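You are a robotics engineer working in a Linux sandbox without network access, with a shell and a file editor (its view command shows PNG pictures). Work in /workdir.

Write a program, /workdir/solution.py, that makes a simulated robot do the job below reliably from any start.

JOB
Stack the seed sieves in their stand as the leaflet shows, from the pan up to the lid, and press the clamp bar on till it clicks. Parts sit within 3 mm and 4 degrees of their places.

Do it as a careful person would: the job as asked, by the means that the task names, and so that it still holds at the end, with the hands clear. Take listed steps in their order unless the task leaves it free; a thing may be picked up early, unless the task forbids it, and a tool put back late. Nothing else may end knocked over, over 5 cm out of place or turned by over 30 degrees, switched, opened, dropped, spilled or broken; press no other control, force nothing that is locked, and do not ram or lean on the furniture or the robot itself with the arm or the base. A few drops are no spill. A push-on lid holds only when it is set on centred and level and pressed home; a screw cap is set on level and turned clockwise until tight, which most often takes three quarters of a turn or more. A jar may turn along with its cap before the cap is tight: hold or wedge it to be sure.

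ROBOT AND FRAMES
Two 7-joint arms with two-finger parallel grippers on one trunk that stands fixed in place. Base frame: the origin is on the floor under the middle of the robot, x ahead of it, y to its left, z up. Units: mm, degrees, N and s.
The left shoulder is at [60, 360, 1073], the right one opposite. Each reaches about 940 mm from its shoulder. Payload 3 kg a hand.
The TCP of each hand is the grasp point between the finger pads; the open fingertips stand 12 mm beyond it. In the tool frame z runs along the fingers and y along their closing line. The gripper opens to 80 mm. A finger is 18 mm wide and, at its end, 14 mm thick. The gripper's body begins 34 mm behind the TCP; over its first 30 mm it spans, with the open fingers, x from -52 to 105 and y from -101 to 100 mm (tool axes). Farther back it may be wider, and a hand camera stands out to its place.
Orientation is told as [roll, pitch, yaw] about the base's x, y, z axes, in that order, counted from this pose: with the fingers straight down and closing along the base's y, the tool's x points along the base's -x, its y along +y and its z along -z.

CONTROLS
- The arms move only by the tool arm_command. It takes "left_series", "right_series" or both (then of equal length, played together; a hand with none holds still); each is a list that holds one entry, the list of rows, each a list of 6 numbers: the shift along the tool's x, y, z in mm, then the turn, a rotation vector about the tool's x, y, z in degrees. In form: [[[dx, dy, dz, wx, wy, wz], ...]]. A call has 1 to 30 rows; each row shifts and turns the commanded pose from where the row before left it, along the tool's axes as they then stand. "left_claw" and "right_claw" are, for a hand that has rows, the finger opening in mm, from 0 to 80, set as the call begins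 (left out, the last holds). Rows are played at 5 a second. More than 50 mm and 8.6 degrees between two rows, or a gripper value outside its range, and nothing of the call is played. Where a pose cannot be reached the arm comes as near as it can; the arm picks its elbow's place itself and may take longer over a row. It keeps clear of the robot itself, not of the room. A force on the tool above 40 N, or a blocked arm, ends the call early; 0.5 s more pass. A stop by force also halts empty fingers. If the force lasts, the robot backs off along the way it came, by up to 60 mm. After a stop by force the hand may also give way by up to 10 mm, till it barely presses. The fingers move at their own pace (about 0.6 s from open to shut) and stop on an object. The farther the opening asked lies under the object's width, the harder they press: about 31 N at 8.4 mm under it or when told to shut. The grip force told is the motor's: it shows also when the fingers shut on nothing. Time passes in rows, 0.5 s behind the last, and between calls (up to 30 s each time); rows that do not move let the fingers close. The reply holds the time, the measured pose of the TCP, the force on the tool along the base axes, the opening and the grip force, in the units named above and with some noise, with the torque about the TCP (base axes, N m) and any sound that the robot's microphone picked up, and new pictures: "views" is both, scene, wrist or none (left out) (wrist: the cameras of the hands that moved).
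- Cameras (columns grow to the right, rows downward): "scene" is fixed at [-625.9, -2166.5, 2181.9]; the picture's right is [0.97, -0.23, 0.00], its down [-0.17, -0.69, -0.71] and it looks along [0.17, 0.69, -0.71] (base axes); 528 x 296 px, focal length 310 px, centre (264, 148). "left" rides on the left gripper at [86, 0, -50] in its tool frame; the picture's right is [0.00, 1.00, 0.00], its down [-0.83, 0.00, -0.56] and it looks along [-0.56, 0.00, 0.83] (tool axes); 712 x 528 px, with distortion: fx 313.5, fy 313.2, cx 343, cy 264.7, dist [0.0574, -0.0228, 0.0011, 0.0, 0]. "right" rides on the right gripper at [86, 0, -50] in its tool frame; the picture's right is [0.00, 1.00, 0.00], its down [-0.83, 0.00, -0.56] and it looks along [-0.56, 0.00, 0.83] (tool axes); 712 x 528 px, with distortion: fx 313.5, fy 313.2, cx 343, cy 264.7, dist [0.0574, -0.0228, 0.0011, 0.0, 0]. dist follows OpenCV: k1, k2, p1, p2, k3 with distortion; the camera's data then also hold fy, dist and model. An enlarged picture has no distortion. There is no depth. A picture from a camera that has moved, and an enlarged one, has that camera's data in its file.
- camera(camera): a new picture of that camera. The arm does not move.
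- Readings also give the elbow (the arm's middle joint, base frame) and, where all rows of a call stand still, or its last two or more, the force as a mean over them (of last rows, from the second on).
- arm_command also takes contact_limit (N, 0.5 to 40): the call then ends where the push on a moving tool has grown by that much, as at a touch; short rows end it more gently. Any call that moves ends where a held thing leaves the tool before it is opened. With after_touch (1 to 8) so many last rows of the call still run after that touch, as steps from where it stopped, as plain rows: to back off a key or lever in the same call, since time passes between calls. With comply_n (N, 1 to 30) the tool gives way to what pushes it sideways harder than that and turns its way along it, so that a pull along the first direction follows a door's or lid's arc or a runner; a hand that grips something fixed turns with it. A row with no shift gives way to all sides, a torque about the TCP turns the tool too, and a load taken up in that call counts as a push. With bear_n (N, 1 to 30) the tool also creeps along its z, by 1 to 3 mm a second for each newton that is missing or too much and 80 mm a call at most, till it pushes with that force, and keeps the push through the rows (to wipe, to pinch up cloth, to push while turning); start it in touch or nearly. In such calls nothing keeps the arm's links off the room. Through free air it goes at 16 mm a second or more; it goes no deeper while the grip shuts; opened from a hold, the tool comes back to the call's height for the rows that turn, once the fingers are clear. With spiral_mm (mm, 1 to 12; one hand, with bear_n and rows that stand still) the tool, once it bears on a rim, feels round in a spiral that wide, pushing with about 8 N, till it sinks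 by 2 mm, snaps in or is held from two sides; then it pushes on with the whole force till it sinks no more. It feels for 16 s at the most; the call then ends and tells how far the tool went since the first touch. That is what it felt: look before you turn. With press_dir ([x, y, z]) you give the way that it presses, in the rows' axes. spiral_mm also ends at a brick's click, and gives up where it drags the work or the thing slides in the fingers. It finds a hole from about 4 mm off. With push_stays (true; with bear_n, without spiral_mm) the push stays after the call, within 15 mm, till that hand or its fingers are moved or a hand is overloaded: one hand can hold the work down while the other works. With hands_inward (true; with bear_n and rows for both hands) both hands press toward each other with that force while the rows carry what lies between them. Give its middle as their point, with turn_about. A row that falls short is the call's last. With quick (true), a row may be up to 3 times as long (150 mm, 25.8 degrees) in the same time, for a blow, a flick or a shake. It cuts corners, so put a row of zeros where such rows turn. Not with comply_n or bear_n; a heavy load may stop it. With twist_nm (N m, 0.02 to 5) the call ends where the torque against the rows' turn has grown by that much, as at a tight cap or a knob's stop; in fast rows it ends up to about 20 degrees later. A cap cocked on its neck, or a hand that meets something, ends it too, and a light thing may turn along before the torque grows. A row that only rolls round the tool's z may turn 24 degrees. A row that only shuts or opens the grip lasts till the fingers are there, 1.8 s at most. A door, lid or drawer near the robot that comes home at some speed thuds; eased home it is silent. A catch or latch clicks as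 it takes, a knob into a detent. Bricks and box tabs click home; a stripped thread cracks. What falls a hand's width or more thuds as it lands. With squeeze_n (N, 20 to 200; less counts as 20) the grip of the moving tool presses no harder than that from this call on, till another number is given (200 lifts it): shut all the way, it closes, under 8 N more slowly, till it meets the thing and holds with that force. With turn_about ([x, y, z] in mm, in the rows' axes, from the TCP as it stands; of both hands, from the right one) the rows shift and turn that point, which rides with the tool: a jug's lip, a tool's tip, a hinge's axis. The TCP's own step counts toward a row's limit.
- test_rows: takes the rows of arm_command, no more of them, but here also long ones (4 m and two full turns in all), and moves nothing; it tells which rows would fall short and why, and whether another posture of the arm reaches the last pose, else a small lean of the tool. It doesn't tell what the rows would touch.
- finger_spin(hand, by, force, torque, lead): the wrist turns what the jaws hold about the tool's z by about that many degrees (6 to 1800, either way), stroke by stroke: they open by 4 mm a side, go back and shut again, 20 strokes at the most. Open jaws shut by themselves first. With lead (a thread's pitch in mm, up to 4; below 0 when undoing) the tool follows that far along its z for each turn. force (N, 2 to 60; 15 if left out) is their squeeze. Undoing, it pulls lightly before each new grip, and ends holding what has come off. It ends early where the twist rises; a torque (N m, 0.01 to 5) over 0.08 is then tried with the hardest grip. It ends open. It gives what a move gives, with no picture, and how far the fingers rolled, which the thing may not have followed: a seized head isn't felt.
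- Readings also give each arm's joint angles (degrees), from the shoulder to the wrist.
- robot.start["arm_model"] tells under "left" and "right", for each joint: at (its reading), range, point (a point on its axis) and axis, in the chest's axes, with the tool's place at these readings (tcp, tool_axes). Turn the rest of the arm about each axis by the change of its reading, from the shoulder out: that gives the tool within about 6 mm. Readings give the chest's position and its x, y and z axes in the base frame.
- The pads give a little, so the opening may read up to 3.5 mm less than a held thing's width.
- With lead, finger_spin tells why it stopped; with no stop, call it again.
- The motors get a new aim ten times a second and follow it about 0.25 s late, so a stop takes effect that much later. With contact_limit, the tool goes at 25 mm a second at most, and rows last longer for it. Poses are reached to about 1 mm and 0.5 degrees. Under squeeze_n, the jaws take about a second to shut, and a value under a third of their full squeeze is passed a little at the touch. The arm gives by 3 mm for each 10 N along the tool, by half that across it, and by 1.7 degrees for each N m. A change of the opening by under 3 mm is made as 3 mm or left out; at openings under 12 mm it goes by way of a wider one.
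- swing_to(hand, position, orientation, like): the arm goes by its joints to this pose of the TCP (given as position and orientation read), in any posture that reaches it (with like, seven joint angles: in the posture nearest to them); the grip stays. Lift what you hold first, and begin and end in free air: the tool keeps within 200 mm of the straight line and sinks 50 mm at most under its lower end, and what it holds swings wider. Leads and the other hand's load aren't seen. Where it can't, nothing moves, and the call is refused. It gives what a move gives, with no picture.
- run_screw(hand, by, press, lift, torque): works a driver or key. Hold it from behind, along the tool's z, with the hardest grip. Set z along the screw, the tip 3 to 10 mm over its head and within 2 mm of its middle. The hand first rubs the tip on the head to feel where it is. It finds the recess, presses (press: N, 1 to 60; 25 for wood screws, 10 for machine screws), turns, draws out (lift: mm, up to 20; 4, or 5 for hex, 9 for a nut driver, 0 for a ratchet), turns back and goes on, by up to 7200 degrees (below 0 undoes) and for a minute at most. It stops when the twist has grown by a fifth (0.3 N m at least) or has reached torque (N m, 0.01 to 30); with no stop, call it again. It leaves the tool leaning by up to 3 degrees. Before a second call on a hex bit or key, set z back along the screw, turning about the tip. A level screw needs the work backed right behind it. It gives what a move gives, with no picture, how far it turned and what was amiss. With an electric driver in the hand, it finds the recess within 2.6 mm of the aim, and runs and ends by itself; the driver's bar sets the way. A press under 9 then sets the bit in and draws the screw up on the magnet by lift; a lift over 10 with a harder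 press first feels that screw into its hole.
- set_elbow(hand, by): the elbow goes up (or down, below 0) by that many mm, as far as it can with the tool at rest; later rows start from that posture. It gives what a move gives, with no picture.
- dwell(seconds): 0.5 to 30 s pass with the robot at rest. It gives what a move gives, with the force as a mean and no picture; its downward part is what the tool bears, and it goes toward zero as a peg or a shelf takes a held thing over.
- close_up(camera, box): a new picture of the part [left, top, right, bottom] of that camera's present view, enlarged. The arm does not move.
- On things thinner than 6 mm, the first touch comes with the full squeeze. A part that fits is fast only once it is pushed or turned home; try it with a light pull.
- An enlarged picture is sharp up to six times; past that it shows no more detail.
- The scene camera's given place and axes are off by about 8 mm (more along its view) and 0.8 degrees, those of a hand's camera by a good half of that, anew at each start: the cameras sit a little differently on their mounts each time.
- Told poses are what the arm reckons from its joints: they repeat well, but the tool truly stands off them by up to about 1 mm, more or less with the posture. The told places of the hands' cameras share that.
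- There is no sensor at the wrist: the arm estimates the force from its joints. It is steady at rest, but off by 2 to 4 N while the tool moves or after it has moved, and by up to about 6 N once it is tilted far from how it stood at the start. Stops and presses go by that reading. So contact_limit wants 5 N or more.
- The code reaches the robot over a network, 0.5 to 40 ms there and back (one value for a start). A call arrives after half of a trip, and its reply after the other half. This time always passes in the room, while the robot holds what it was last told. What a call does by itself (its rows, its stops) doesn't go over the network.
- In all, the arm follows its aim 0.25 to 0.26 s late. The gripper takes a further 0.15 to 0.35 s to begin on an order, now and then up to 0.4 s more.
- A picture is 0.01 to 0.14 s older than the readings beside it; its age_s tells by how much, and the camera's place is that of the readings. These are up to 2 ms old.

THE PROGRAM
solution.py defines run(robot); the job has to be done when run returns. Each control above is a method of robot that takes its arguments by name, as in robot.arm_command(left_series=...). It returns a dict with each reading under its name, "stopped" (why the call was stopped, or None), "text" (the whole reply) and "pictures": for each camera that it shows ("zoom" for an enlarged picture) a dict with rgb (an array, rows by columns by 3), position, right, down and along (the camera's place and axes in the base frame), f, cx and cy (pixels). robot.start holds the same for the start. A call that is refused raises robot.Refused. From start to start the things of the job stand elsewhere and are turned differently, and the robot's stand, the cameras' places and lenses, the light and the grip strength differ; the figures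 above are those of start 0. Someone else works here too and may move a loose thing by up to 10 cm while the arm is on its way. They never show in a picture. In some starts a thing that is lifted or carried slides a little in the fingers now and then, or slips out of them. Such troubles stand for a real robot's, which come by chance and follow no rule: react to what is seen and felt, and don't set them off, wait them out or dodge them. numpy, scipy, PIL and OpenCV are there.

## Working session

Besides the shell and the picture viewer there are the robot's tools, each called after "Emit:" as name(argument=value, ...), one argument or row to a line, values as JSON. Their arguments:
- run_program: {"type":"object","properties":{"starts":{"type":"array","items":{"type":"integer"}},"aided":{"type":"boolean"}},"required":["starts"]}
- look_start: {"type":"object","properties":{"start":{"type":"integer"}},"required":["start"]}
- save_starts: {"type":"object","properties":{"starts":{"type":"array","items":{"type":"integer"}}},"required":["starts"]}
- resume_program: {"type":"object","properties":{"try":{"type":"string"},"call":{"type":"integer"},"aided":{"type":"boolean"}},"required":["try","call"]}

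Start 0 reads:
clock: 0.0
left_position: [663.2, 213.4, 1015.9]
left_orientation: [0.0, 0.0, 0.0]
left_ft_force: [0.0, 0.0, 0.0]
left_ft_torque: [0.0, 0.0, 0.0]
left_gripper_width: 80.0
left_grasp_force: 0.0
left_joint angles: [8.5, 15.4, 5.5, 106.6, -1.7, 58.1, 14.8]
left_elbow: [220.0, 328.1, 1356.2]
right_position: [521.1, -266.7, 1097.4]
right_orientation: [0.0, 0.0, -0.1]
right_ft_force: [0.0, 0.0, 0.0]
right_ft_torque: [0.0, 0.0, 0.0]
right_gripper_width: 80.0
right_grasp_force: 0.0
right_joint angles: [5.5, -14.4, 5.6, 130.5, 1.5, 63.9, 10.3]
right_elbow: [60.1, -352.0, 1399.0]
chest position: [0.1, 0.0, 1073.1]
chest axes: [[1.0, 0.0, 0.0], [0.0, 1.0, 0.0], [0.0, 0.0, 1.0]]
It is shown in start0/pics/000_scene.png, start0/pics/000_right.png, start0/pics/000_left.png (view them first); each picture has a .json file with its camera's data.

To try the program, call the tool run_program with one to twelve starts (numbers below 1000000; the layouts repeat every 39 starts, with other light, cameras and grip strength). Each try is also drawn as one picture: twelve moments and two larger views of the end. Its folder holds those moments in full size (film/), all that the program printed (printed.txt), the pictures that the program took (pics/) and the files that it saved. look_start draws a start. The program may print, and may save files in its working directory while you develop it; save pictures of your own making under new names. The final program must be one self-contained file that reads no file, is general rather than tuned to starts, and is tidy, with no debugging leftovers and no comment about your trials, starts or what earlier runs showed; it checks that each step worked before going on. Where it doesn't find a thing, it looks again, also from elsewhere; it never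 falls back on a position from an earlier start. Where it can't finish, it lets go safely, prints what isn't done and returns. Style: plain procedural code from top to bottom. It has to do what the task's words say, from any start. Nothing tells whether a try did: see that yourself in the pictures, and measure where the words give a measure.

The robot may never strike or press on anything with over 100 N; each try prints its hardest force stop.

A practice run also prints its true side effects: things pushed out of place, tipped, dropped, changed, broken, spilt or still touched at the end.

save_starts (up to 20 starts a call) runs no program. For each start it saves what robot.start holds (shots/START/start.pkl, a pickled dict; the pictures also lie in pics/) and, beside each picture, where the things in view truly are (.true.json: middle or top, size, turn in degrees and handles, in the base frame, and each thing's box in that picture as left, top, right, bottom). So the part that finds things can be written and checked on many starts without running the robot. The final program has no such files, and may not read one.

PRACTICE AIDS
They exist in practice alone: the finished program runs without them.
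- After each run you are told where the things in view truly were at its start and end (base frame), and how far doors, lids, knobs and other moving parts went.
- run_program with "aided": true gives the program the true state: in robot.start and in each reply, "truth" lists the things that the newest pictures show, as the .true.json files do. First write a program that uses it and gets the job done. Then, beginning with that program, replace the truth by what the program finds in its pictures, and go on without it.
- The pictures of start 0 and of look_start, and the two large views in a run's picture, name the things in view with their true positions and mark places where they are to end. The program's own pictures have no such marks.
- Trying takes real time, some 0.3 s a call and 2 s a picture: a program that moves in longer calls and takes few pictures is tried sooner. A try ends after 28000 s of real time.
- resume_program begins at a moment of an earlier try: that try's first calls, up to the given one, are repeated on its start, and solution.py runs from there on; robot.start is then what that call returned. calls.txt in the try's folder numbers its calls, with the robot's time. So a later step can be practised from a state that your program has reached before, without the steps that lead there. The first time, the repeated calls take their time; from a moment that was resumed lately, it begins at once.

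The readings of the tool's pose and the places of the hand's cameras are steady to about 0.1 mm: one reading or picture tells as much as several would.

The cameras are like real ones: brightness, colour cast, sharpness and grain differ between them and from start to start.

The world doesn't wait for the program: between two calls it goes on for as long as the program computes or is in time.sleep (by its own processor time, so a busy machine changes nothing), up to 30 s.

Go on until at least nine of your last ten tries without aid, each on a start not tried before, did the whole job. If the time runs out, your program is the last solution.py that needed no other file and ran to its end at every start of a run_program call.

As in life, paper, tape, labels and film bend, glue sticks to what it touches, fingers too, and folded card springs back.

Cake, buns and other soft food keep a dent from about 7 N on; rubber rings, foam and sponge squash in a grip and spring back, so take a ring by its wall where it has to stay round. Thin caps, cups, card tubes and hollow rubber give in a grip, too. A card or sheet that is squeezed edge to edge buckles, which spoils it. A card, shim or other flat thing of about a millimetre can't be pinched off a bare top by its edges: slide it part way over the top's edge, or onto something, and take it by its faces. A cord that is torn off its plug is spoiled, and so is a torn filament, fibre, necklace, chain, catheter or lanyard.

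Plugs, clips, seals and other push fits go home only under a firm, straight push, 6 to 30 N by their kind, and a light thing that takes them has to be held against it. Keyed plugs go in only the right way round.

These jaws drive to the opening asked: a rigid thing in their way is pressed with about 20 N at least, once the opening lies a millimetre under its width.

```bash
cd /workdir; ls -laR . | head -50; for f in start0/pics/*.json; do echo $f; cat $f; echo; done; nproc; free -g; python3 -V
```

```text
.:
total 16
drwxr-xr-x  4 agent agent 4096 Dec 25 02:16 .
drwxr-xr-x 22 root  root  4096 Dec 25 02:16 ..
drwxr-xr-x  2 agent agent 4096 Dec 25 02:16 pics
drwxr-xr-x  3 agent agent 4096 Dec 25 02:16 start0

./pics:
total 8
drwxr-xr-x 2 agent agent 4096 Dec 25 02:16 .
drwxr-xr-x 4 agent agent 4096 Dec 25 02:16 ..

./start0:
total 12
drwxr-xr-x 3 agent agent 4096 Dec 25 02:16 .
drwxr-xr-x 4 agent agent 4096 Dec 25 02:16 ..
drwxr-xr-x 2 agent agent 4096 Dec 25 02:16 pics

./start0/pics:
total 1148
drwxr-xr-x 2 agent agent   4096 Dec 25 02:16 .
drwxr-xr-x 3 agent agent   4096 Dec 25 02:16 ..
-rw-r--r-- 1 agent agent    264 Jan  1  1970 000_left.json
-rw-r--r-- 1 agent agent 498046 Jan  1  1970 000_left.png
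-rw-r--r-- 1 agent agent    264 Jan  1  1970 000_right.json
-rw-r--r-- 1 agent agent 395939 Jan  1  1970 000_right.png
-rw-r--r-- 1 agent agent    198 Jan  1  1970 000_scene.json
-rw-r--r-- 1 agent agent 257189 Jan  1  1970 000_scene.png
start0/pics/000_left.json
{"position": [576.7, 213.7, 1065.9], "right": [0.0, 1.0, 0.0015], "down": [0.8269, -0.0008, 0.5624], "along": [0.5624, 0.0012, -0.8269], "f": 313.5, "cx": 343.0, "cy": 264.7, "fy": 313.2, "dist": [0.0574, -0.0228, 0.0011, 0.0, 0], "model": "radial", "age_s": 0.03}
start0/pics/000_right.json
{"position": [434.9, -266.4, 1147.4], "right": [0.0015, 1.0, 0.001], "down": [0.8271, -0.0019, 0.5621], "along": [0.5621, 0.0, -0.8271], "f": 313.5, "cx": 343.0, "cy": 264.7, "fy": 313.2, "dist": [0.0574, -0.0228, 0.0011, 0.0, 0], "model": "radial", "age_s": 0.04}
start0/pics/000_scene.json
{"position": [-625.9, -2166.5, 2181.9], "right": [0.9723, -0.2339, 0.0], "down": [-0.1654, -0.6874, -0.7072], "along": [0.1654, 0.6876, -0.707], "f": 310.2, "cx": 264.0, "cy": 148.0, "age_s": 0.034}
2
               total        used        free      shared  buff/cache   available
Mem:               3           0           3           0           0           3
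Swap:              0           0           0
Python 3.13.15
```

View /workdir/start0/pics/000_scene.png

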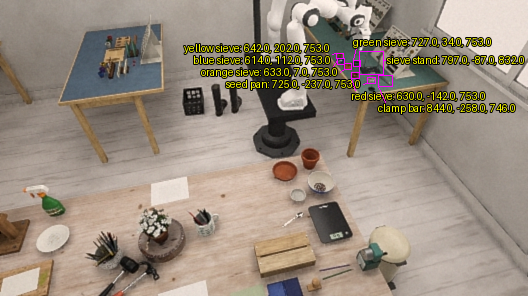

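View /workdir/start0/pics/000_right.png

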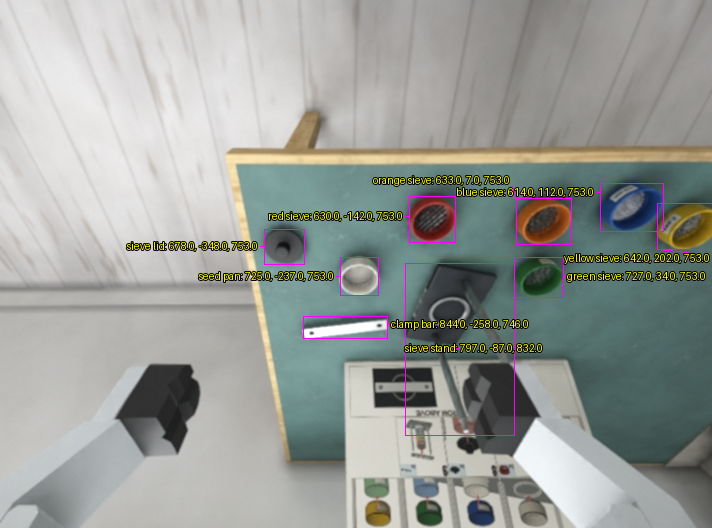

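View /workdir/start0/pics/000_left.png

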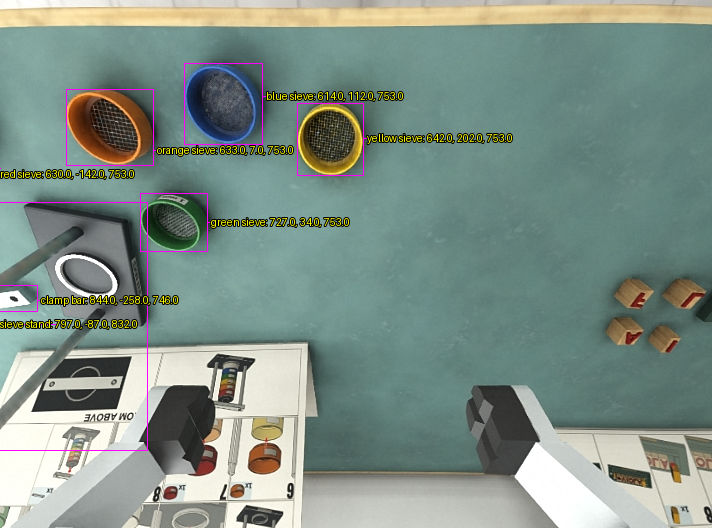

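Emit:
save_starts(
  starts=[0,1,2,3,4,5,6,7,8,9,10,11,12,13,14,15,16,17,18,19],
)

```text
shots/0: start.pkl, pics/000_scene.true.json, pics/000_right.true.json, pics/000_left.true.json
shots/1: start.pkl, pics/000_scene.true.json, pics/000_right.true.json, pics/000_left.true.json
shots/2: start.pkl, pics/000_scene.true.json, pics/000_right.true.json, pics/000_left.true.json
shots/3: start.pkl, pics/000_scene.true.json, pics/000_right.true.json, pics/000_left.true.json
shots/4: start.pkl, pics/000_scene.true.json, pics/000_right.true.json, pics/000_left.true.json
shots/5: start.pkl, pics/000_scene.true.json, pics/000_right.true.json, pics/000_left.true.json
shots/6: start.pkl, pics/000_scene.true.json, pics/000_right.true.json, pics/000_left.true.json
shots/7: start.pkl, pics/000_scene.true.json, pics/000_right.true.json, pics/000_left.true.json
shots/8: start.pkl, pics/000_scene.true.json, pics/000_right.true.json, pics/000_left.true.json
shots/9: start.pkl, pics/000_scene.true.json, pics/000_right.true.json, pics/000_left.true.json
shots/10: start.pkl, pics/000_scene.true.json, pics/000_right.true.json, pics/000_left.true.json
shots/11: start.pkl, pics/000_scene.true.json, pics/000_right.true.json, pics/000_left.true.json
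shots/12: start.pkl, pics/000_scene.true.json, pics/000_right.true.json, pics/000_left.true.json
shots/13: start.pkl, pics/000_scene.true.json, pics/000_right.true.json, pics/000_left.true.json
shots/14: start.pkl, pics/000_scene.true.json, pics/000_right.true.json, pics/000_left.true.json
shots/15: start.pkl, pics/000_scene.true.json, pics/000_right.true.json, pics/000_left.true.json
shots/16: start.pkl, pics/000_scene.true.json, pics/000_right.true.json, pics/000_left.true.json
shots/17: start.pkl, pics/000_scene.true.json, pics/000_right.true.json, pics/000_left.true.json
shots/18: start.pkl, pics/000_scene.true.json, pics/000_right.true.json, pics/000_left.true.json
shots/19: start.pkl, pics/000_scene.true.json, pics/000_right.true.json, pics/000_left.true.json
```

Emit:
look_start(
  start=1,
)

```text
clock: 0.0
left_position: [609.3, 257.6, 1021.3]
left_orientation: [0.0, 0.1, -0.1]
left_ft_force: [0.0, 0.0, 0.0]
left_ft_torque: [0.0, 0.0, 0.0]
left_gripper_width: 80.1
left_grasp_force: 0.0
left_joint angles: [5.7, 4.9, 5.0, 120.1, -0.5, 55.1, 10.8]
left_elbow: [168.0, 342.0, 1380.8]
right_position: [666.4, -184.8, 1099.2]
right_orientation: [0.0, 0.0, 0.0]
right_ft_force: [0.0, 0.0, 0.0]
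right_ft_torque: [0.0, 0.0, 0.0]
right_gripper_width: 80.1
right_grasp_force: 0.1
right_joint angles: [12.2, 13.6, 4.4, 96.5, -1.1, 69.9, 16.8]
right_elbow: [210.1, -321.2, 1360.9]
chest position: [-0.0, -0.0, 1073.0]
chest axes: [[1.0, -0.0002, 0.0], [0.0002, 1.0, 0.0], [0.0, 0.0, 1.0]]
pictures: runs/002_start1/pics/000_scene.png, runs/002_start1/pics/000_right.png, runs/002_start1/pics/000_left.png
```

```bash
cd /workdir; ls -R shots/0; cat shots/0/pics/000_right.true.json; echo; cat shots/0/pics/000_left.true.json; echo; python3 -c "
import pickle
d=pickle.load(open('shots/0/start.pkl','rb'))
for k,v in d.items():
    if k!='pictures': print(k,':',v)
for k,v in d['pictures'].items(): print(k,{a:(b if a!='rgb' else b.shape) for a,b in v.items()})
"; pip list 2>/dev/null
```

```text
shots/0:
pics
start.pkl

shots/0/pics:
000_left.json
000_left.png
000_left.true.json
000_right.json
000_right.png
000_right.true.json
000_scene.json
000_scene.png
000_scene.true.json
{"time_s": 0.0, "things": [{"name": "sieve stand", "centre": [797.0, -87.0, 832.0], "size": [160.0, 96.0, 183.0], "yaw": -12.0, "tilt": 0, "foot_top_z": [740.0, 923.0], "box": [405, 263, 514, 435]}, {"name": "seed pan", "centre": [725.0, -237.0, 753.0], "size": [59.0, 59.0, 27.0], "yaw": -8.0, "tilt": 0, "foot_top_z": [740.0, 767.0], "box": [340, 257, 378, 295]}, {"name": "blue sieve", "centre": [614.0, 112.0, 753.0], "size": [59.0, 59.0, 27.0], "yaw": -47.0, "tilt": 0, "foot_top_z": [740.0, 767.0], "box": [600, 183, 663, 231]}, {"name": "green sieve", "centre": [727.0, 34.0, 753.0], "size": [59.0, 59.0, 27.0], "yaw": -103.0, "tilt": 0, "foot_top_z": [740.0, 767.0], "box": [514, 257, 563, 297]}, {"name": "yellow sieve", "centre": [642.0, 202.0, 753.0], "size": [59.0, 59.0, 27.0], "yaw": -9.0, "tilt": 0, "foot_top_z":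 [740.0, 767.0], "box": [657, 203, 720, 249]}, {"name": "orange sieve", "centre": [633.0, 7.0, 753.0], "size": [59.0, 59.0, 27.0], "yaw": 81.0, "tilt": 0, "foot_top_z": [740.0, 767.0], "box": [516, 198, 571, 244]}, {"name": "red sieve", "centre": [630.0, -142.0, 753.0], "size": [59.0, 59.0, 27.0], "yaw": 138.0, "tilt": 0, "foot_top_z": [740.0, 767.0], "box": [409, 196, 455, 242]}, {"name": "sieve lid", "centre": [678.0, -348.0, 753.0], "size": [58.0, 58.0, 26.0], "yaw": 83.0, "tilt": 0, "foot_top_z": [740.0, 766.0], "box": [264, 229, 304, 264]}, {"name": "clamp bar", "centre": [844.0, -258.0, 746.0], "size": [148.0, 22.0, 12.0], "yaw": 99.0, "tilt": 0, "foot_top_z": [740.0, 752.0], "box": [303, 316, 387, 338]}]}
{"time_s": 0.0, "things": [{"name": "sieve stand", "centre": [797.0, -87.0, 832.0], "size": [160.0, 96.0, 183.0], "yaw": -12.0, "tilt": 0, "foot_top_z": [740.0, 923.0], "box": [-34, 202, 147, 450]}, {"name": "seed pan", "centre": [725.0, -237.0, 753.0], "size": [59.0, 59.0, 27.0], "yaw": -8.0, "tilt": 0, "foot_top_z": [740.0, 767.0]}, {"name": "blue sieve", "centre": [614.0, 112.0, 753.0], "size": [59.0, 59.0, 27.0], "yaw": -47.0, "tilt": 0, "foot_top_z": [740.0, 767.0], "box": [184, 63, 262, 144]}, {"name": "green sieve", "centre": [727.0, 34.0, 753.0], "size": [59.0, 59.0, 27.0], "yaw": -103.0, "tilt": 0, "foot_top_z": [740.0, 767.0], "box": [140, 193, 207, 251]}, {"name": "yellow sieve", "centre": [642.0, 202.0, 753.0], "size": [59.0, 59.0, 27.0], "yaw": -9.0, "tilt": 0, "foot_top_z": [740.0, 767.0], "box": [297, 103, 363, 175]}, {"name": "orange sieve", "centre": [633.0, 7.0, 753.0], "size": [59.0, 59.0, 27.0], "yaw": 81.0, "tilt": 0, "foot_top_z": [740.0, 767.0], "box": [66, 89, 153, 165]}, {"name": "red sieve", "centre": [630.0, -142.0, 753.0], "size": [59.0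, 59.0, 27.0], "yaw": 138.0, "tilt": 0, "foot_top_z": [740.0, 767.0], "box": [-33, 101, -10, 157]}, {"name": "sieve lid", "centre": [678.0, -348.0, 753.0], "size": [58.0, 58.0, 26.0], "yaw": 83.0, "tilt": 0, "foot_top_z": [740.0, 766.0]}, {"name": "clamp bar", "centre": [844.0, -258.0, 746.0], "size": [148.0, 22.0, 12.0], "yaw": 99.0, "tilt": 0, "foot_top_z": [740.0, 752.0], "box": [-34, 285, 37, 311]}]}
stopped : None
text : clock: 0.0
left_position: [663.2, 213.4, 1015.9]
left_orientation: [0.0, 0.0, 0.0]
left_ft_force: [0.0, 0.0, 0.0]
left_ft_torque: [0.0, 0.0, 0.0]
left_gripper_width: 80.0
left_grasp_force: 0.0
left_joint angles: [8.5, 15.4, 5.5, 106.6, -1.7, 58.1, 14.8]
left_elbow: [220.0, 328.1, 1356.2]
right_position: [521.1, -266.7, 1097.4]
right_orientation: [0.0, 0.0, -0.1]
right_ft_force: [0.0, 0.0, 0.0]
right_ft_torque: [0.0, 0.0, 0.0]
right_gripper_width: 80.0
right_grasp_force: 0.0
right_joint angles: [5.5, -14.4, 5.6, 130.5, 1.5, 63.9, 10.3]
right_elbow: [60.1, -352.0, 1399.0]
chest position: [0.1, 0.0, 1073.1]
chest axes: [[1.0, 0.0, 0.0], [0.0, 1.0, 0.0], [0.0, 0.0, 1.0]]
clock : 0.0
left_position : [663.2, 213.4, 1015.9]
left_orientation : [0.0, 0.0, 0.0]
left_ft_force : [0.0, 0.0, 0.0]
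left_ft_torque : [0.0, 0.0, 0.0]
left_gripper_width : 80.0
left_grasp_force : 0.0
left_joint angles : [8.5, 15.4, 5.5, 106.6, -1.7, 58.1, 14.8]
left_elbow : [220.0, 328.1, 1356.2]
right_position : [521.1, -266.7, 1097.4]
right_orientation : [0.0, 0.0, -0.1]
right_ft_force : [0.0, 0.0, 0.0]
right_ft_torque : [0.0, 0.0, 0.0]
right_gripper_width : 80.0
right_grasp_force : 0.0
right_joint angles : [5.5, -14.4, 5.6, 130.5, 1.5, 63.9, 10.3]
right_elbow : [60.1, -352.0, 1399.0]
chest position : [0.1, 0.0, 1073.1]
chest axes : [[1.0, 0.0, 0.0], [0.0, 1.0, 0.0], [0.0, 0.0, 1.0]]
arm_model : {'left': {'at': [8.54, 15.4, 5.52, 106.57, -1.73, 58.1, 14.8], 'range': [[-164.0, 164.0], [-99.0, 99.0], [-164.0, 164.0], [6.0, 174.0], [-164.0, 164.0], [-33.0, 179.0], [-209.0, 119.0]], 'point': [[60.0, 360.0, 0.0], [60.0, 360.0, 0.0], [143.0, 347.5, 304.7], [220.1, 327.9, 282.8], [578.1, 236.1, 150.0], [578.1, 236.1, 150.0], [663.2, 213.6, 43.0]], 'axis': [[0.0, 0.0, -1.0], [0.1485, 0.9889, 0.0], [-0.2626, 0.0394, -0.9641], [0.2396, 0.9705, -0.0256], [-0.8209, 0.2166, 0.5284], [0.2552, 0.9669, 0.0001], [-0.0001, -0.0001, 1.0]], 'slides': [False, False, False, False, False, False, False], 'tcp': [663.2, 213.6, -57.0], 'tool_axes': [[-1.0, -0.0003, -0.0001], [-0.0003, 1.0, 0.0001], [0.0001, 0.0001, -1.0]]}, 'right': {'at': [5.51, -14.43, 5.56, 130.52, 1.55, 63.88, 10.29], 'range': [[-164.0, 164.0], [-99.0, 99.0], [-164.0, 164.0], [6.0, 174.0], [-164.0, 164.0], [-33.0, 179.0], [-209.0, 119.0]], 'point': [[60.0, -360.0, 0.0], [60.0, -360.0, 0.0], [-18.4, -367.6, 306.0], [60.0, -352.0, 326.5], [434.6, -282.2, 231.3], [434.6, -282.2, 231.3], [521.2, -266.6, 124.3]], 'axis': [[0.0, 0.0, 1.0], [-0.096, 0.9954, 0.0], [-0.2481, -0.0239, 0.9684], [-0.189, 0.9817, -0.0242], [0.8834, 0.1593, -0.4407], [-0.1774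, 0.9841, 0.0001], [-0.0005, 0.0, -1.0]], 'slides': [False, False, False, False, False, False, False], 'tcp': [521.1, -266.6, 24.3], 'tool_axes': [[-1.0, 0.0013, 0.0005], [0.0013, 1.0, 0.0], [-0.0005, 0.0, -1.0]]}}
scene {'position': array([ -625.9, -2166.5,  2181.9]), 'right': array([ 0.9723, -0.2339,  0.    ]), 'down': array([-0.1654, -0.6874, -0.7072]), 'along': array([ 0.1654,  0.6876, -0.707 ]), 'f': 310.2, 'cx': 264.0, 'cy': 148.0, 'age_s': 0.034, 'rgb': (296, 528, 3)}
right {'position': array([ 434.9, -266.4, 1147.4]), 'right': array([0.0015, 1.    , 0.001 ]), 'down': array([ 0.8271, -0.0019,  0.5621]), 'along': array([ 0.5621,  0.    , -0.8271]), 'f': 313.5, 'cx': 343.0, 'cy': 264.7, 'fy': 313.2, 'dist': array([ 0.0574, -0.0228,  0.0011,  0.    ,  0.    ]), 'model': 'radial', 'age_s': 0.04, 'rgb': (528, 712, 3)}
left {'position': array([ 576.7,  213.7, 1065.9]), 'right': array([0.    , 1.    , 0.0015]), 'down': array([ 8.269e-01, -8.000e-04,  5.624e-01]), 'along': array([ 0.5624,  0.0012, -0.8269]), 'f': 313.5, 'cx': 343.0, 'cy': 264.7, 'fy': 313.2, 'dist': array([ 0.0574, -0.0228,  0.0011,  0.    ,  0.    ]), 'model': 'radial', 'age_s': 0.03, 'rgb': (528, 712, 3)}
```

View /workdir/runs/002_start1/pics/000_right.png

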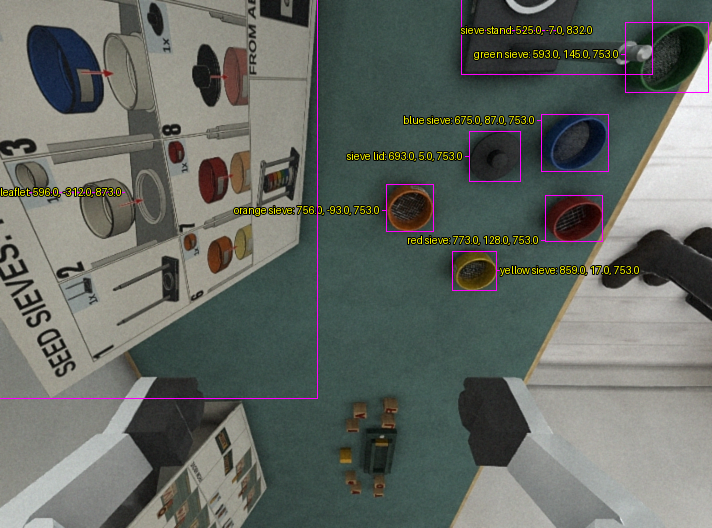

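View /workdir/runs/002_start1/pics/000_left.png

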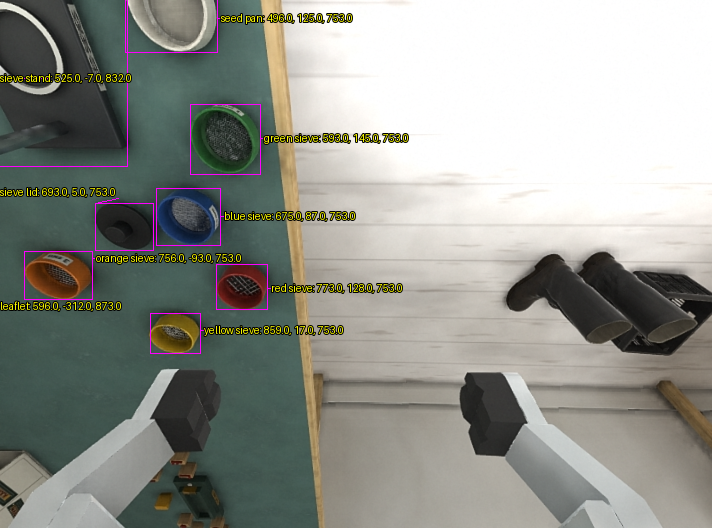

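Emit:
save_starts(
  starts=[20,21,22,23,24,25,26,27,28,29,30,31,32,33,34,35,36,37,38,39],
)

```text
shots/20: start.pkl, pics/000_scene.true.json, pics/000_right.true.json, pics/000_left.true.json
shots/21: start.pkl, pics/000_scene.true.json, pics/000_right.true.json, pics/000_left.true.json
shots/22: start.pkl, pics/000_scene.true.json, pics/000_right.true.json, pics/000_left.true.json
shots/23: start.pkl, pics/000_scene.true.json, pics/000_right.true.json, pics/000_left.true.json
shots/24: start.pkl, pics/000_scene.true.json, pics/000_right.true.json, pics/000_left.true.json
shots/25: start.pkl, pics/000_scene.true.json, pics/000_right.true.json, pics/000_left.true.json
shots/26: start.pkl, pics/000_scene.true.json, pics/000_right.true.json, pics/000_left.true.json
shots/27: start.pkl, pics/000_scene.true.json, pics/000_right.true.json, pics/000_left.true.json
shots/28: start.pkl, pics/000_scene.true.json, pics/000_right.true.json, pics/000_left.true.json
shots/29: start.pkl, pics/000_scene.true.json, pics/000_right.true.json, pics/000_left.true.json
shots/30: start.pkl, pics/000_scene.true.json, pics/000_right.true.json, pics/000_left.true.json
shots/31: start.pkl, pics/000_scene.true.json, pics/000_right.true.json, pics/000_left.true.json
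shots/32: start.pkl, pics/000_scene.true.json, pics/000_right.true.json, pics/000_left.true.json
shots/33: start.pkl, pics/000_scene.true.json, pics/000_right.true.json, pics/000_left.true.json
shots/34: start.pkl, pics/000_scene.true.json, pics/000_right.true.json, pics/000_left.true.json
shots/35: start.pkl, pics/000_scene.true.json, pics/000_right.true.json, pics/000_left.true.json
shots/36: start.pkl, pics/000_scene.true.json, pics/000_right.true.json, pics/000_left.true.json
shots/37: start.pkl, pics/000_scene.true.json, pics/000_right.true.json, pics/000_left.true.json
shots/38: start.pkl, pics/000_scene.true.json, pics/000_right.true.json, pics/000_left.true.json
shots/39: start.pkl, pics/000_scene.true.json, pics/000_right.true.json, pics/000_left.true.json
```

```bash
cd /workdir; pip list 2>/dev/null; python3 -c "import cv2,scipy,numpy,PIL;print(cv2.__version__,scipy.__version__,numpy.__version__,PIL.__version__)"; which gcc g++ cc; cat shots/1/pics/000_scene.true.json
```

```text
4.12.0 1.16.1 2.3.5 12.3.0
{"time_s": 0.0, "things": [{"name": "sieve stand", "centre": [525.0, -7.0, 832.0], "size": [160.0, 96.0, 183.0], "yaw": -180.0, "tilt": 0, "foot_top_z": [740.0, 923.0], "box": [142, 138, 171, 182]}, {"name": "seed pan", "centre": [496.0, 125.0, 753.0], "size": [59.0, 59.0, 27.0], "yaw": -140.0, "tilt": 0, "foot_top_z": [740.0, 767.0], "box": [177, 161, 189, 171]}, {"name": "blue sieve", "centre": [675.0, 87.0, 753.0], "size": [59.0, 59.0, 27.0], "yaw": 180.0, "tilt": 0, "foot_top_z": [740.0, 767.0], "box": [157, 188, 170, 201]}, {"name": "green sieve", "centre": [593.0, 145.0, 753.0], "size": [59.0, 59.0, 27.0], "yaw": -107.0, "tilt": 0, "foot_top_z": [740.0, 767.0], "box": [174, 176, 187, 188]}, {"name": "yellow sieve", "centre": [859.0, 17.0, 753.0], "size":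 [59.0, 59.0, 27.0], "yaw": 10.0, "tilt": 0, "foot_top_z": [740.0, 767.0], "box": [129, 220, 143, 234]}, {"name": "orange sieve", "centre": [756.0, -93.0, 753.0], "size": [59.0, 59.0, 27.0], "yaw": -114.0, "tilt": 0, "foot_top_z": [740.0, 767.0], "box": [116, 197, 130, 210]}, {"name": "red sieve", "centre": [773.0, 128.0, 753.0], "size": [59.0, 59.0, 27.0], "yaw": 122.0, "tilt": 0, "foot_top_z": [740.0, 767.0], "box": [158, 207, 172, 221]}, {"name": "sieve lid", "centre": [693.0, 5.0, 753.0], "size": [58.0, 58.0, 26.0], "yaw": -160.0, "tilt": 0, "foot_top_z": [740.0, 766.0], "box": [142, 191, 154, 201]}, {"name": "leaflet", "centre": [596.0, -312.0, 873.0], "size": [420.0, 193.0, 265.0], "yaw": 172.0, "tilt": 0, "foot_top_z": [740.0, 1005.0], "box": [31, 107, 135, 211]}]}which: no gcc in (/usr/local/sbin:/usr/local/bin:/usr/sbin:/usr/bin:/sbin:/bin)
which: no g++ in (/usr/local/sbin:/usr/local/bin:/usr/sbin:/usr/bin:/sbin:/bin)
which: no cc in (/usr/local/sbin:/usr/local/bin:/usr/sbin:/usr/bin:/sbin:/bin)
```

```bash
cd /workdir; mkdir -p dev view; cat > dev/layouts.py <<'E'
import json,pickle,numpy as np,cv2
def things(s):
    T={}
    for c in ('scene','left','right'):
        for t in json.load(open(f'shots/{s}/pics/000_{c}.true.json'))['things']:
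            T.setdefault(t['name'],t)
    return T
if __name__=='__main__':
    tiles=[]
    col={'blue sieve':(255,0,0),'green sieve':(0,160,0),'yellow sieve':(0,220,220),'orange sieve':(0,140,255),'red sieve':(0,0,255),'seed pan':(150,150,150),'sieve lid':(0,0,0)}
    for s in range(40):
        T=things(s); d=pickle.load(open(f'shots/{s}/start.pkl','rb'))
        print(s,'L',d['left_position'],'R',d['right_position'],'chest',d['chest position'])
        im=np.full((330,390,3),255,np.uint8)
        P=lambda x,y:(int(195-y*.3),int(345-x*.28-0))
        P=lambda x,y:(int(195-y*.28),int(350-x*.28))
        for k,t in T.items():
            print('    ',k,t['centre'],t['size'],t['yaw'],t['tilt'],t['foot_top_z'])
            x,y,_=t['centre']
            if k in col: cv2.circle(im,P(x,y),8,col[k],2)
            else:
                a=np.radians(t['yaw']);u=np.array([np.cos(a),np.sin(a)]);v=np.array([-u[1],u[0]])
                pts=[P(*(np.array([x,y])+i*u*t['size'][0]/2+j*v*t['size'][1]/2)) for i,j in((1,1),(1,-1),(-1,-1),(-1,1))]
                cv2.polylines(im,[np.array(pts)],True,(0,0,0),1)
                cv2.line(im,P(x,y),P(*(np.array([x,y])+u*60)),(0,0,255),1)
        for h in('left','right'):
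            cv2.drawMarker(im,P(*d[h+'_position'][:2]),(255,0,255),cv2.MARKER_CROSS,10)
        for y in(360,-360): cv2.circle(im,P(60,y),4,(0,0,0),-1)
        cv2.putText(im,str(s),(5,20),0,.7,(0,0,0),2);cv2.rectangle(im,(0,0),(389,329),(0,0,0))
        tiles.append(im)
    for k in range(2):
        cv2.imwrite(f'view/layouts{k}.png',np.vstack([np.hstack(tiles[k*20+i*5:k*20+i*5+5]) for i in range(4)]))
E
python3 dev/layouts.py > dev/layouts.txt; head -60 dev/layouts.txt; grep -v '^[0-9]' dev/layouts.txt | sed 's/\[[^]]*\]//' | awk '{print $1,$2,$3,$4,$5}' | sort | uniq -c | sort -rn | head -40
```

```text
0 L [663.2, 213.4, 1015.9] R [521.1, -266.7, 1097.4] chest [0.1, 0.0, 1073.1]
     sieve stand [797.0, -87.0, 832.0] [160.0, 96.0, 183.0] -12.0 0 [740.0, 923.0]
     seed pan [725.0, -237.0, 753.0] [59.0, 59.0, 27.0] -8.0 0 [740.0, 767.0]
     blue sieve [614.0, 112.0, 753.0] [59.0, 59.0, 27.0] -47.0 0 [740.0, 767.0]
     green sieve [727.0, 34.0, 753.0] [59.0, 59.0, 27.0] -103.0 0 [740.0, 767.0]
     yellow sieve [642.0, 202.0, 753.0] [59.0, 59.0, 27.0] -9.0 0 [740.0, 767.0]
     orange sieve [633.0, 7.0, 753.0] [59.0, 59.0, 27.0] 81.0 0 [740.0, 767.0]
     red sieve [630.0, -142.0, 753.0] [59.0, 59.0, 27.0] 138.0 0 [740.0, 767.0]
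     sieve lid [678.0, -348.0, 753.0] [58.0, 58.0, 26.0] 83.0 0 [740.0, 766.0]
     clamp bar [844.0, -258.0, 746.0] [148.0, 22.0, 12.0] 99.0 0 [740.0, 752.0]
1 L [609.3, 257.6, 1021.3] R [666.4, -184.8, 1099.2] chest [-0.0, -0.0, 1073.0]
     sieve stand [525.0, -7.0, 832.0] [160.0, 96.0, 183.0] -180.0 0 [740.0, 923.0]
     seed pan [496.0, 125.0, 753.0] [59.0, 59.0, 27.0] -140.0 0 [740.0, 767.0]
     blue sieve [675.0, 87.0, 753.0] [59.0, 59.0, 27.0] 180.0 0 [740.0, 767.0]
     green sieve [593.0, 145.0, 753.0] [59.0, 59.0, 27.0] -107.0 0 [740.0, 767.0]
     yellow sieve [859.0, 17.0, 753.0] [59.0, 59.0, 27.0] 10.0 0 [740.0, 767.0]
     orange sieve [756.0, -93.0, 753.0] [59.0, 59.0, 27.0] -114.0 0 [740.0, 767.0]
     red sieve [773.0, 128.0, 753.0] [59.0, 59.0, 27.0] 122.0 0 [740.0, 767.0]
     sieve lid [693.0, 5.0, 753.0] [58.0, 58.0, 26.0] -160.0 0 [740.0, 766.0]
     leaflet [596.0, -312.0, 873.0] [420.0, 193.0, 265.0] 172.0 0 [740.0, 1005.0]
2 L [621.5, 250.9, 993.2] R [481.3, -237.4, 1101.8] chest [-0.1, 0.0, 1073.0]
     sieve stand [581.0, -49.0, 832.0] [160.0, 96.0, 183.0] -90.0 0 [740.0, 923.0]
     seed pan [436.0, -11.0, 753.0] [59.0, 59.0, 27.0] 76.0 0 [740.0, 767.0]
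     blue sieve [728.0, -138.0, 753.0] [59.0, 59.0, 27.0] -110.0 0 [740.0, 767.0]
     green sieve [324.0, 83.0, 753.0] [59.0, 59.0, 27.0] -47.0 0 [740.0, 767.0]
     yellow sieve [724.0, -41.0, 753.0] [59.0, 59.0, 27.0] -83.0 0 [740.0, 767.0]
     orange sieve [708.0, 114.0, 753.0] [59.0, 59.0, 27.0] -57.0 0 [740.0, 767.0]
     red sieve [850.0, 106.0, 753.0] [59.0, 59.0, 27.0] 60.0 0 [740.0, 767.0]
     sieve lid [474.0, 109.0, 753.0] [58.0, 58.0, 26.0] -33.0 0 [740.0, 766.0]
     clamp bar [348.0, -114.0, 746.0] [148.0, 22.0, 12.0] -2.0 0 [740.0, 752.0]
     leaflet [496.0, -302.0, 873.0] [420.0, 193.0, 265.0] 176.0 0 [740.0, 1005.0]
3 L [579.6, 315.4, 1029.1] R [633.7, -284.8, 997.3] chest [0.1, -0.1, 1072.9]
     sieve stand [306.0, -7.0, 832.0] [160.0, 96.0, 183.0] -87.0 0 [740.0, 923.0]
     seed pan [562.0, -119.0, 753.0] [59.0, 59.0, 27.0] -1.0 0 [740.0, 767.0]
     blue sieve [704.0, 137.0, 753.0] [59.0, 59.0, 27.0] 90.0 0 [740.0, 767.0]
     green sieve [347.0, 137.0, 753.0] [59.0, 59.0, 27.0] -60.0 0 [740.0, 767.0]
     yellow sieve [857.0, 55.0, 753.0] [59.0, 59.0, 27.0] 75.0 0 [740.0, 767.0]
     orange sieve [668.0, -82.0, 753.0] [59.0, 59.0, 27.0] 84.0 0 [740.0, 767.0]
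     red sieve [452.0, -7.0, 753.0] [59.0, 59.0, 27.0] 129.0 0 [740.0, 767.0]
     sieve lid [584.0, 102.0, 753.0] [58.0, 58.0, 26.0] 104.0 0 [740.0, 766.0]
     clamp bar [423.0, -148.0, 746.0] [148.0, 22.0, 12.0] 19.0 0 [740.0, 752.0]
     leaflet [526.0, -322.0, 873.0] [420.0, 193.0, 265.0] 175.0 0 [740.0, 1005.0]
4 L [490.4, 150.6, 1025.9] R [558.2, -324.0, 1033.4] chest [-0.2, 0.1, 1073.0]
     sieve stand [610.0, -65.0, 832.0] [160.0, 96.0, 183.0] 175.0 0 [740.0, 923.0]
     seed pan [445.0, -30.0, 753.0] [59.0, 59.0, 27.0] -98.0 0 [740.0, 767.0]
     blue sieve [548.0, -176.0, 753.0] [59.0, 59.0, 27.0] -153.0 0 [740.0, 767.0]
     green sieve [652.0, -197.0, 753.0] [59.0, 59.0, 27.0] 108.0 0 [740.0, 767.0]
     yellow sieve [787.0, -29.0, 753.0] [59.0, 59.0, 27.0] 61.0 0 [740.0, 767.0]
     orange sieve [798.0, -134.0, 753.0] [59.0, 59.0, 27.0] -89.0 0 [740.0, 767.0]
     red sieve [799.0, 73.0, 753.0] [59.0, 59.0, 27.0] 68.0 0 [740.0, 767.0]
     sieve lid [526.0, 39.0, 753.0] [58.0, 58.0, 26.0] -177.0 0 [740.0, 766.0]
     clamp bar [399.0, -114.0, 746.0] [148.0, 22.0, 12.0] -20.0 0 [740.0, 752.0]
     leaflet [577.0, -381.0, 873.0] [420.0, 193.0, 265.0] 171.0 0 [740.0, 1005.0]
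5 L [638.5, 258.8, 1038.1] R [538.8, -278.4, 1094.6] chest [0.1, -0.1, 1073.1]
     sieve stand [505.0, 19.0, 832.0] [160.0, 96.0, 183.0] 175.0 0 [740.0, 923.0]
     seed pan [344.0, -53.0, 753.0] [59.0, 59.0, 27.0] 23.0 0 [740.0, 767.0]
     blue sieve [782.0, 108.0, 753.0] [59.0, 59.0, 27.0] -69.0 0 [740.0, 767.0]
     green sieve [491.0, -134.0, 753.0] [59.0, 59.0, 27.0] -147.0 0 [740.0, 767.0]
     yellow sieve [880.0, -89.0, 753.0] [59.0, 59.0, 27.0] -97.0 0 [740.0, 767.0]
     orange sieve [584.0, 130.0, 753.0] [59.0, 59.0, 27.0] -70.0 0 [740.0, 767.0]
     40 yellow sieve [59.0, 59.0, 27.0]
     40 sieve stand [160.0, 96.0, 183.0]
     40 red sieve [59.0, 59.0, 27.0]
     40 orange sieve [59.0, 59.0, 27.0]
     40 blue sieve [59.0, 59.0, 27.0]
     39 sieve lid [58.0, 58.0, 26.0]
     39 seed pan [59.0, 59.0, 27.0]
     39 clamp bar [148.0, 22.0, 12.0]
     36 green sieve [59.0, 59.0, 27.0]
      4 leaflet [420.0, 193.0, 265.0] -179.0
      3 leaflet [420.0, 193.0, 265.0] 178.0
      3 leaflet [420.0, 193.0, 265.0] 176.0
      3 leaflet [420.0, 193.0, 265.0] 170.0
      3 leaflet [420.0, 193.0, 265.0] -174.0
      2 leaflet [420.0, 193.0, 265.0] 180.0
      2 leaflet [420.0, 193.0, 265.0] 179.0
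      2 leaflet [420.0, 193.0, 265.0] 177.0
      2 leaflet [420.0, 193.0, 265.0] 171.0
      1 leaflet [420.0, 193.0, 265.0] 175.0
      1 leaflet [420.0, 193.0, 265.0] 174.0
      1 leaflet [420.0, 193.0, 265.0] 172.0
      1 leaflet [420.0, 193.0, 265.0] 166.0
      1 leaflet [420.0, 193.0, 265.0] -178.0
      1 leaflet [420.0, 193.0, 265.0] -177.0
      1 leaflet [420.0, 193.0, 265.0] -176.0
      1 leaflet [420.0, 193.0, 265.0] -175.0
      1 leaflet [420.0, 193.0, 265.0] -173.0
      1 leaflet [420.0, 193.0, 265.0] -171.0
      1 leaflet [420.0, 193.0, 265.0] -170.0
      1 leaflet [420.0, 193.0, 265.0] -168.0
      1 leaflet [420.0, 193.0, 265.0] -130.0
```

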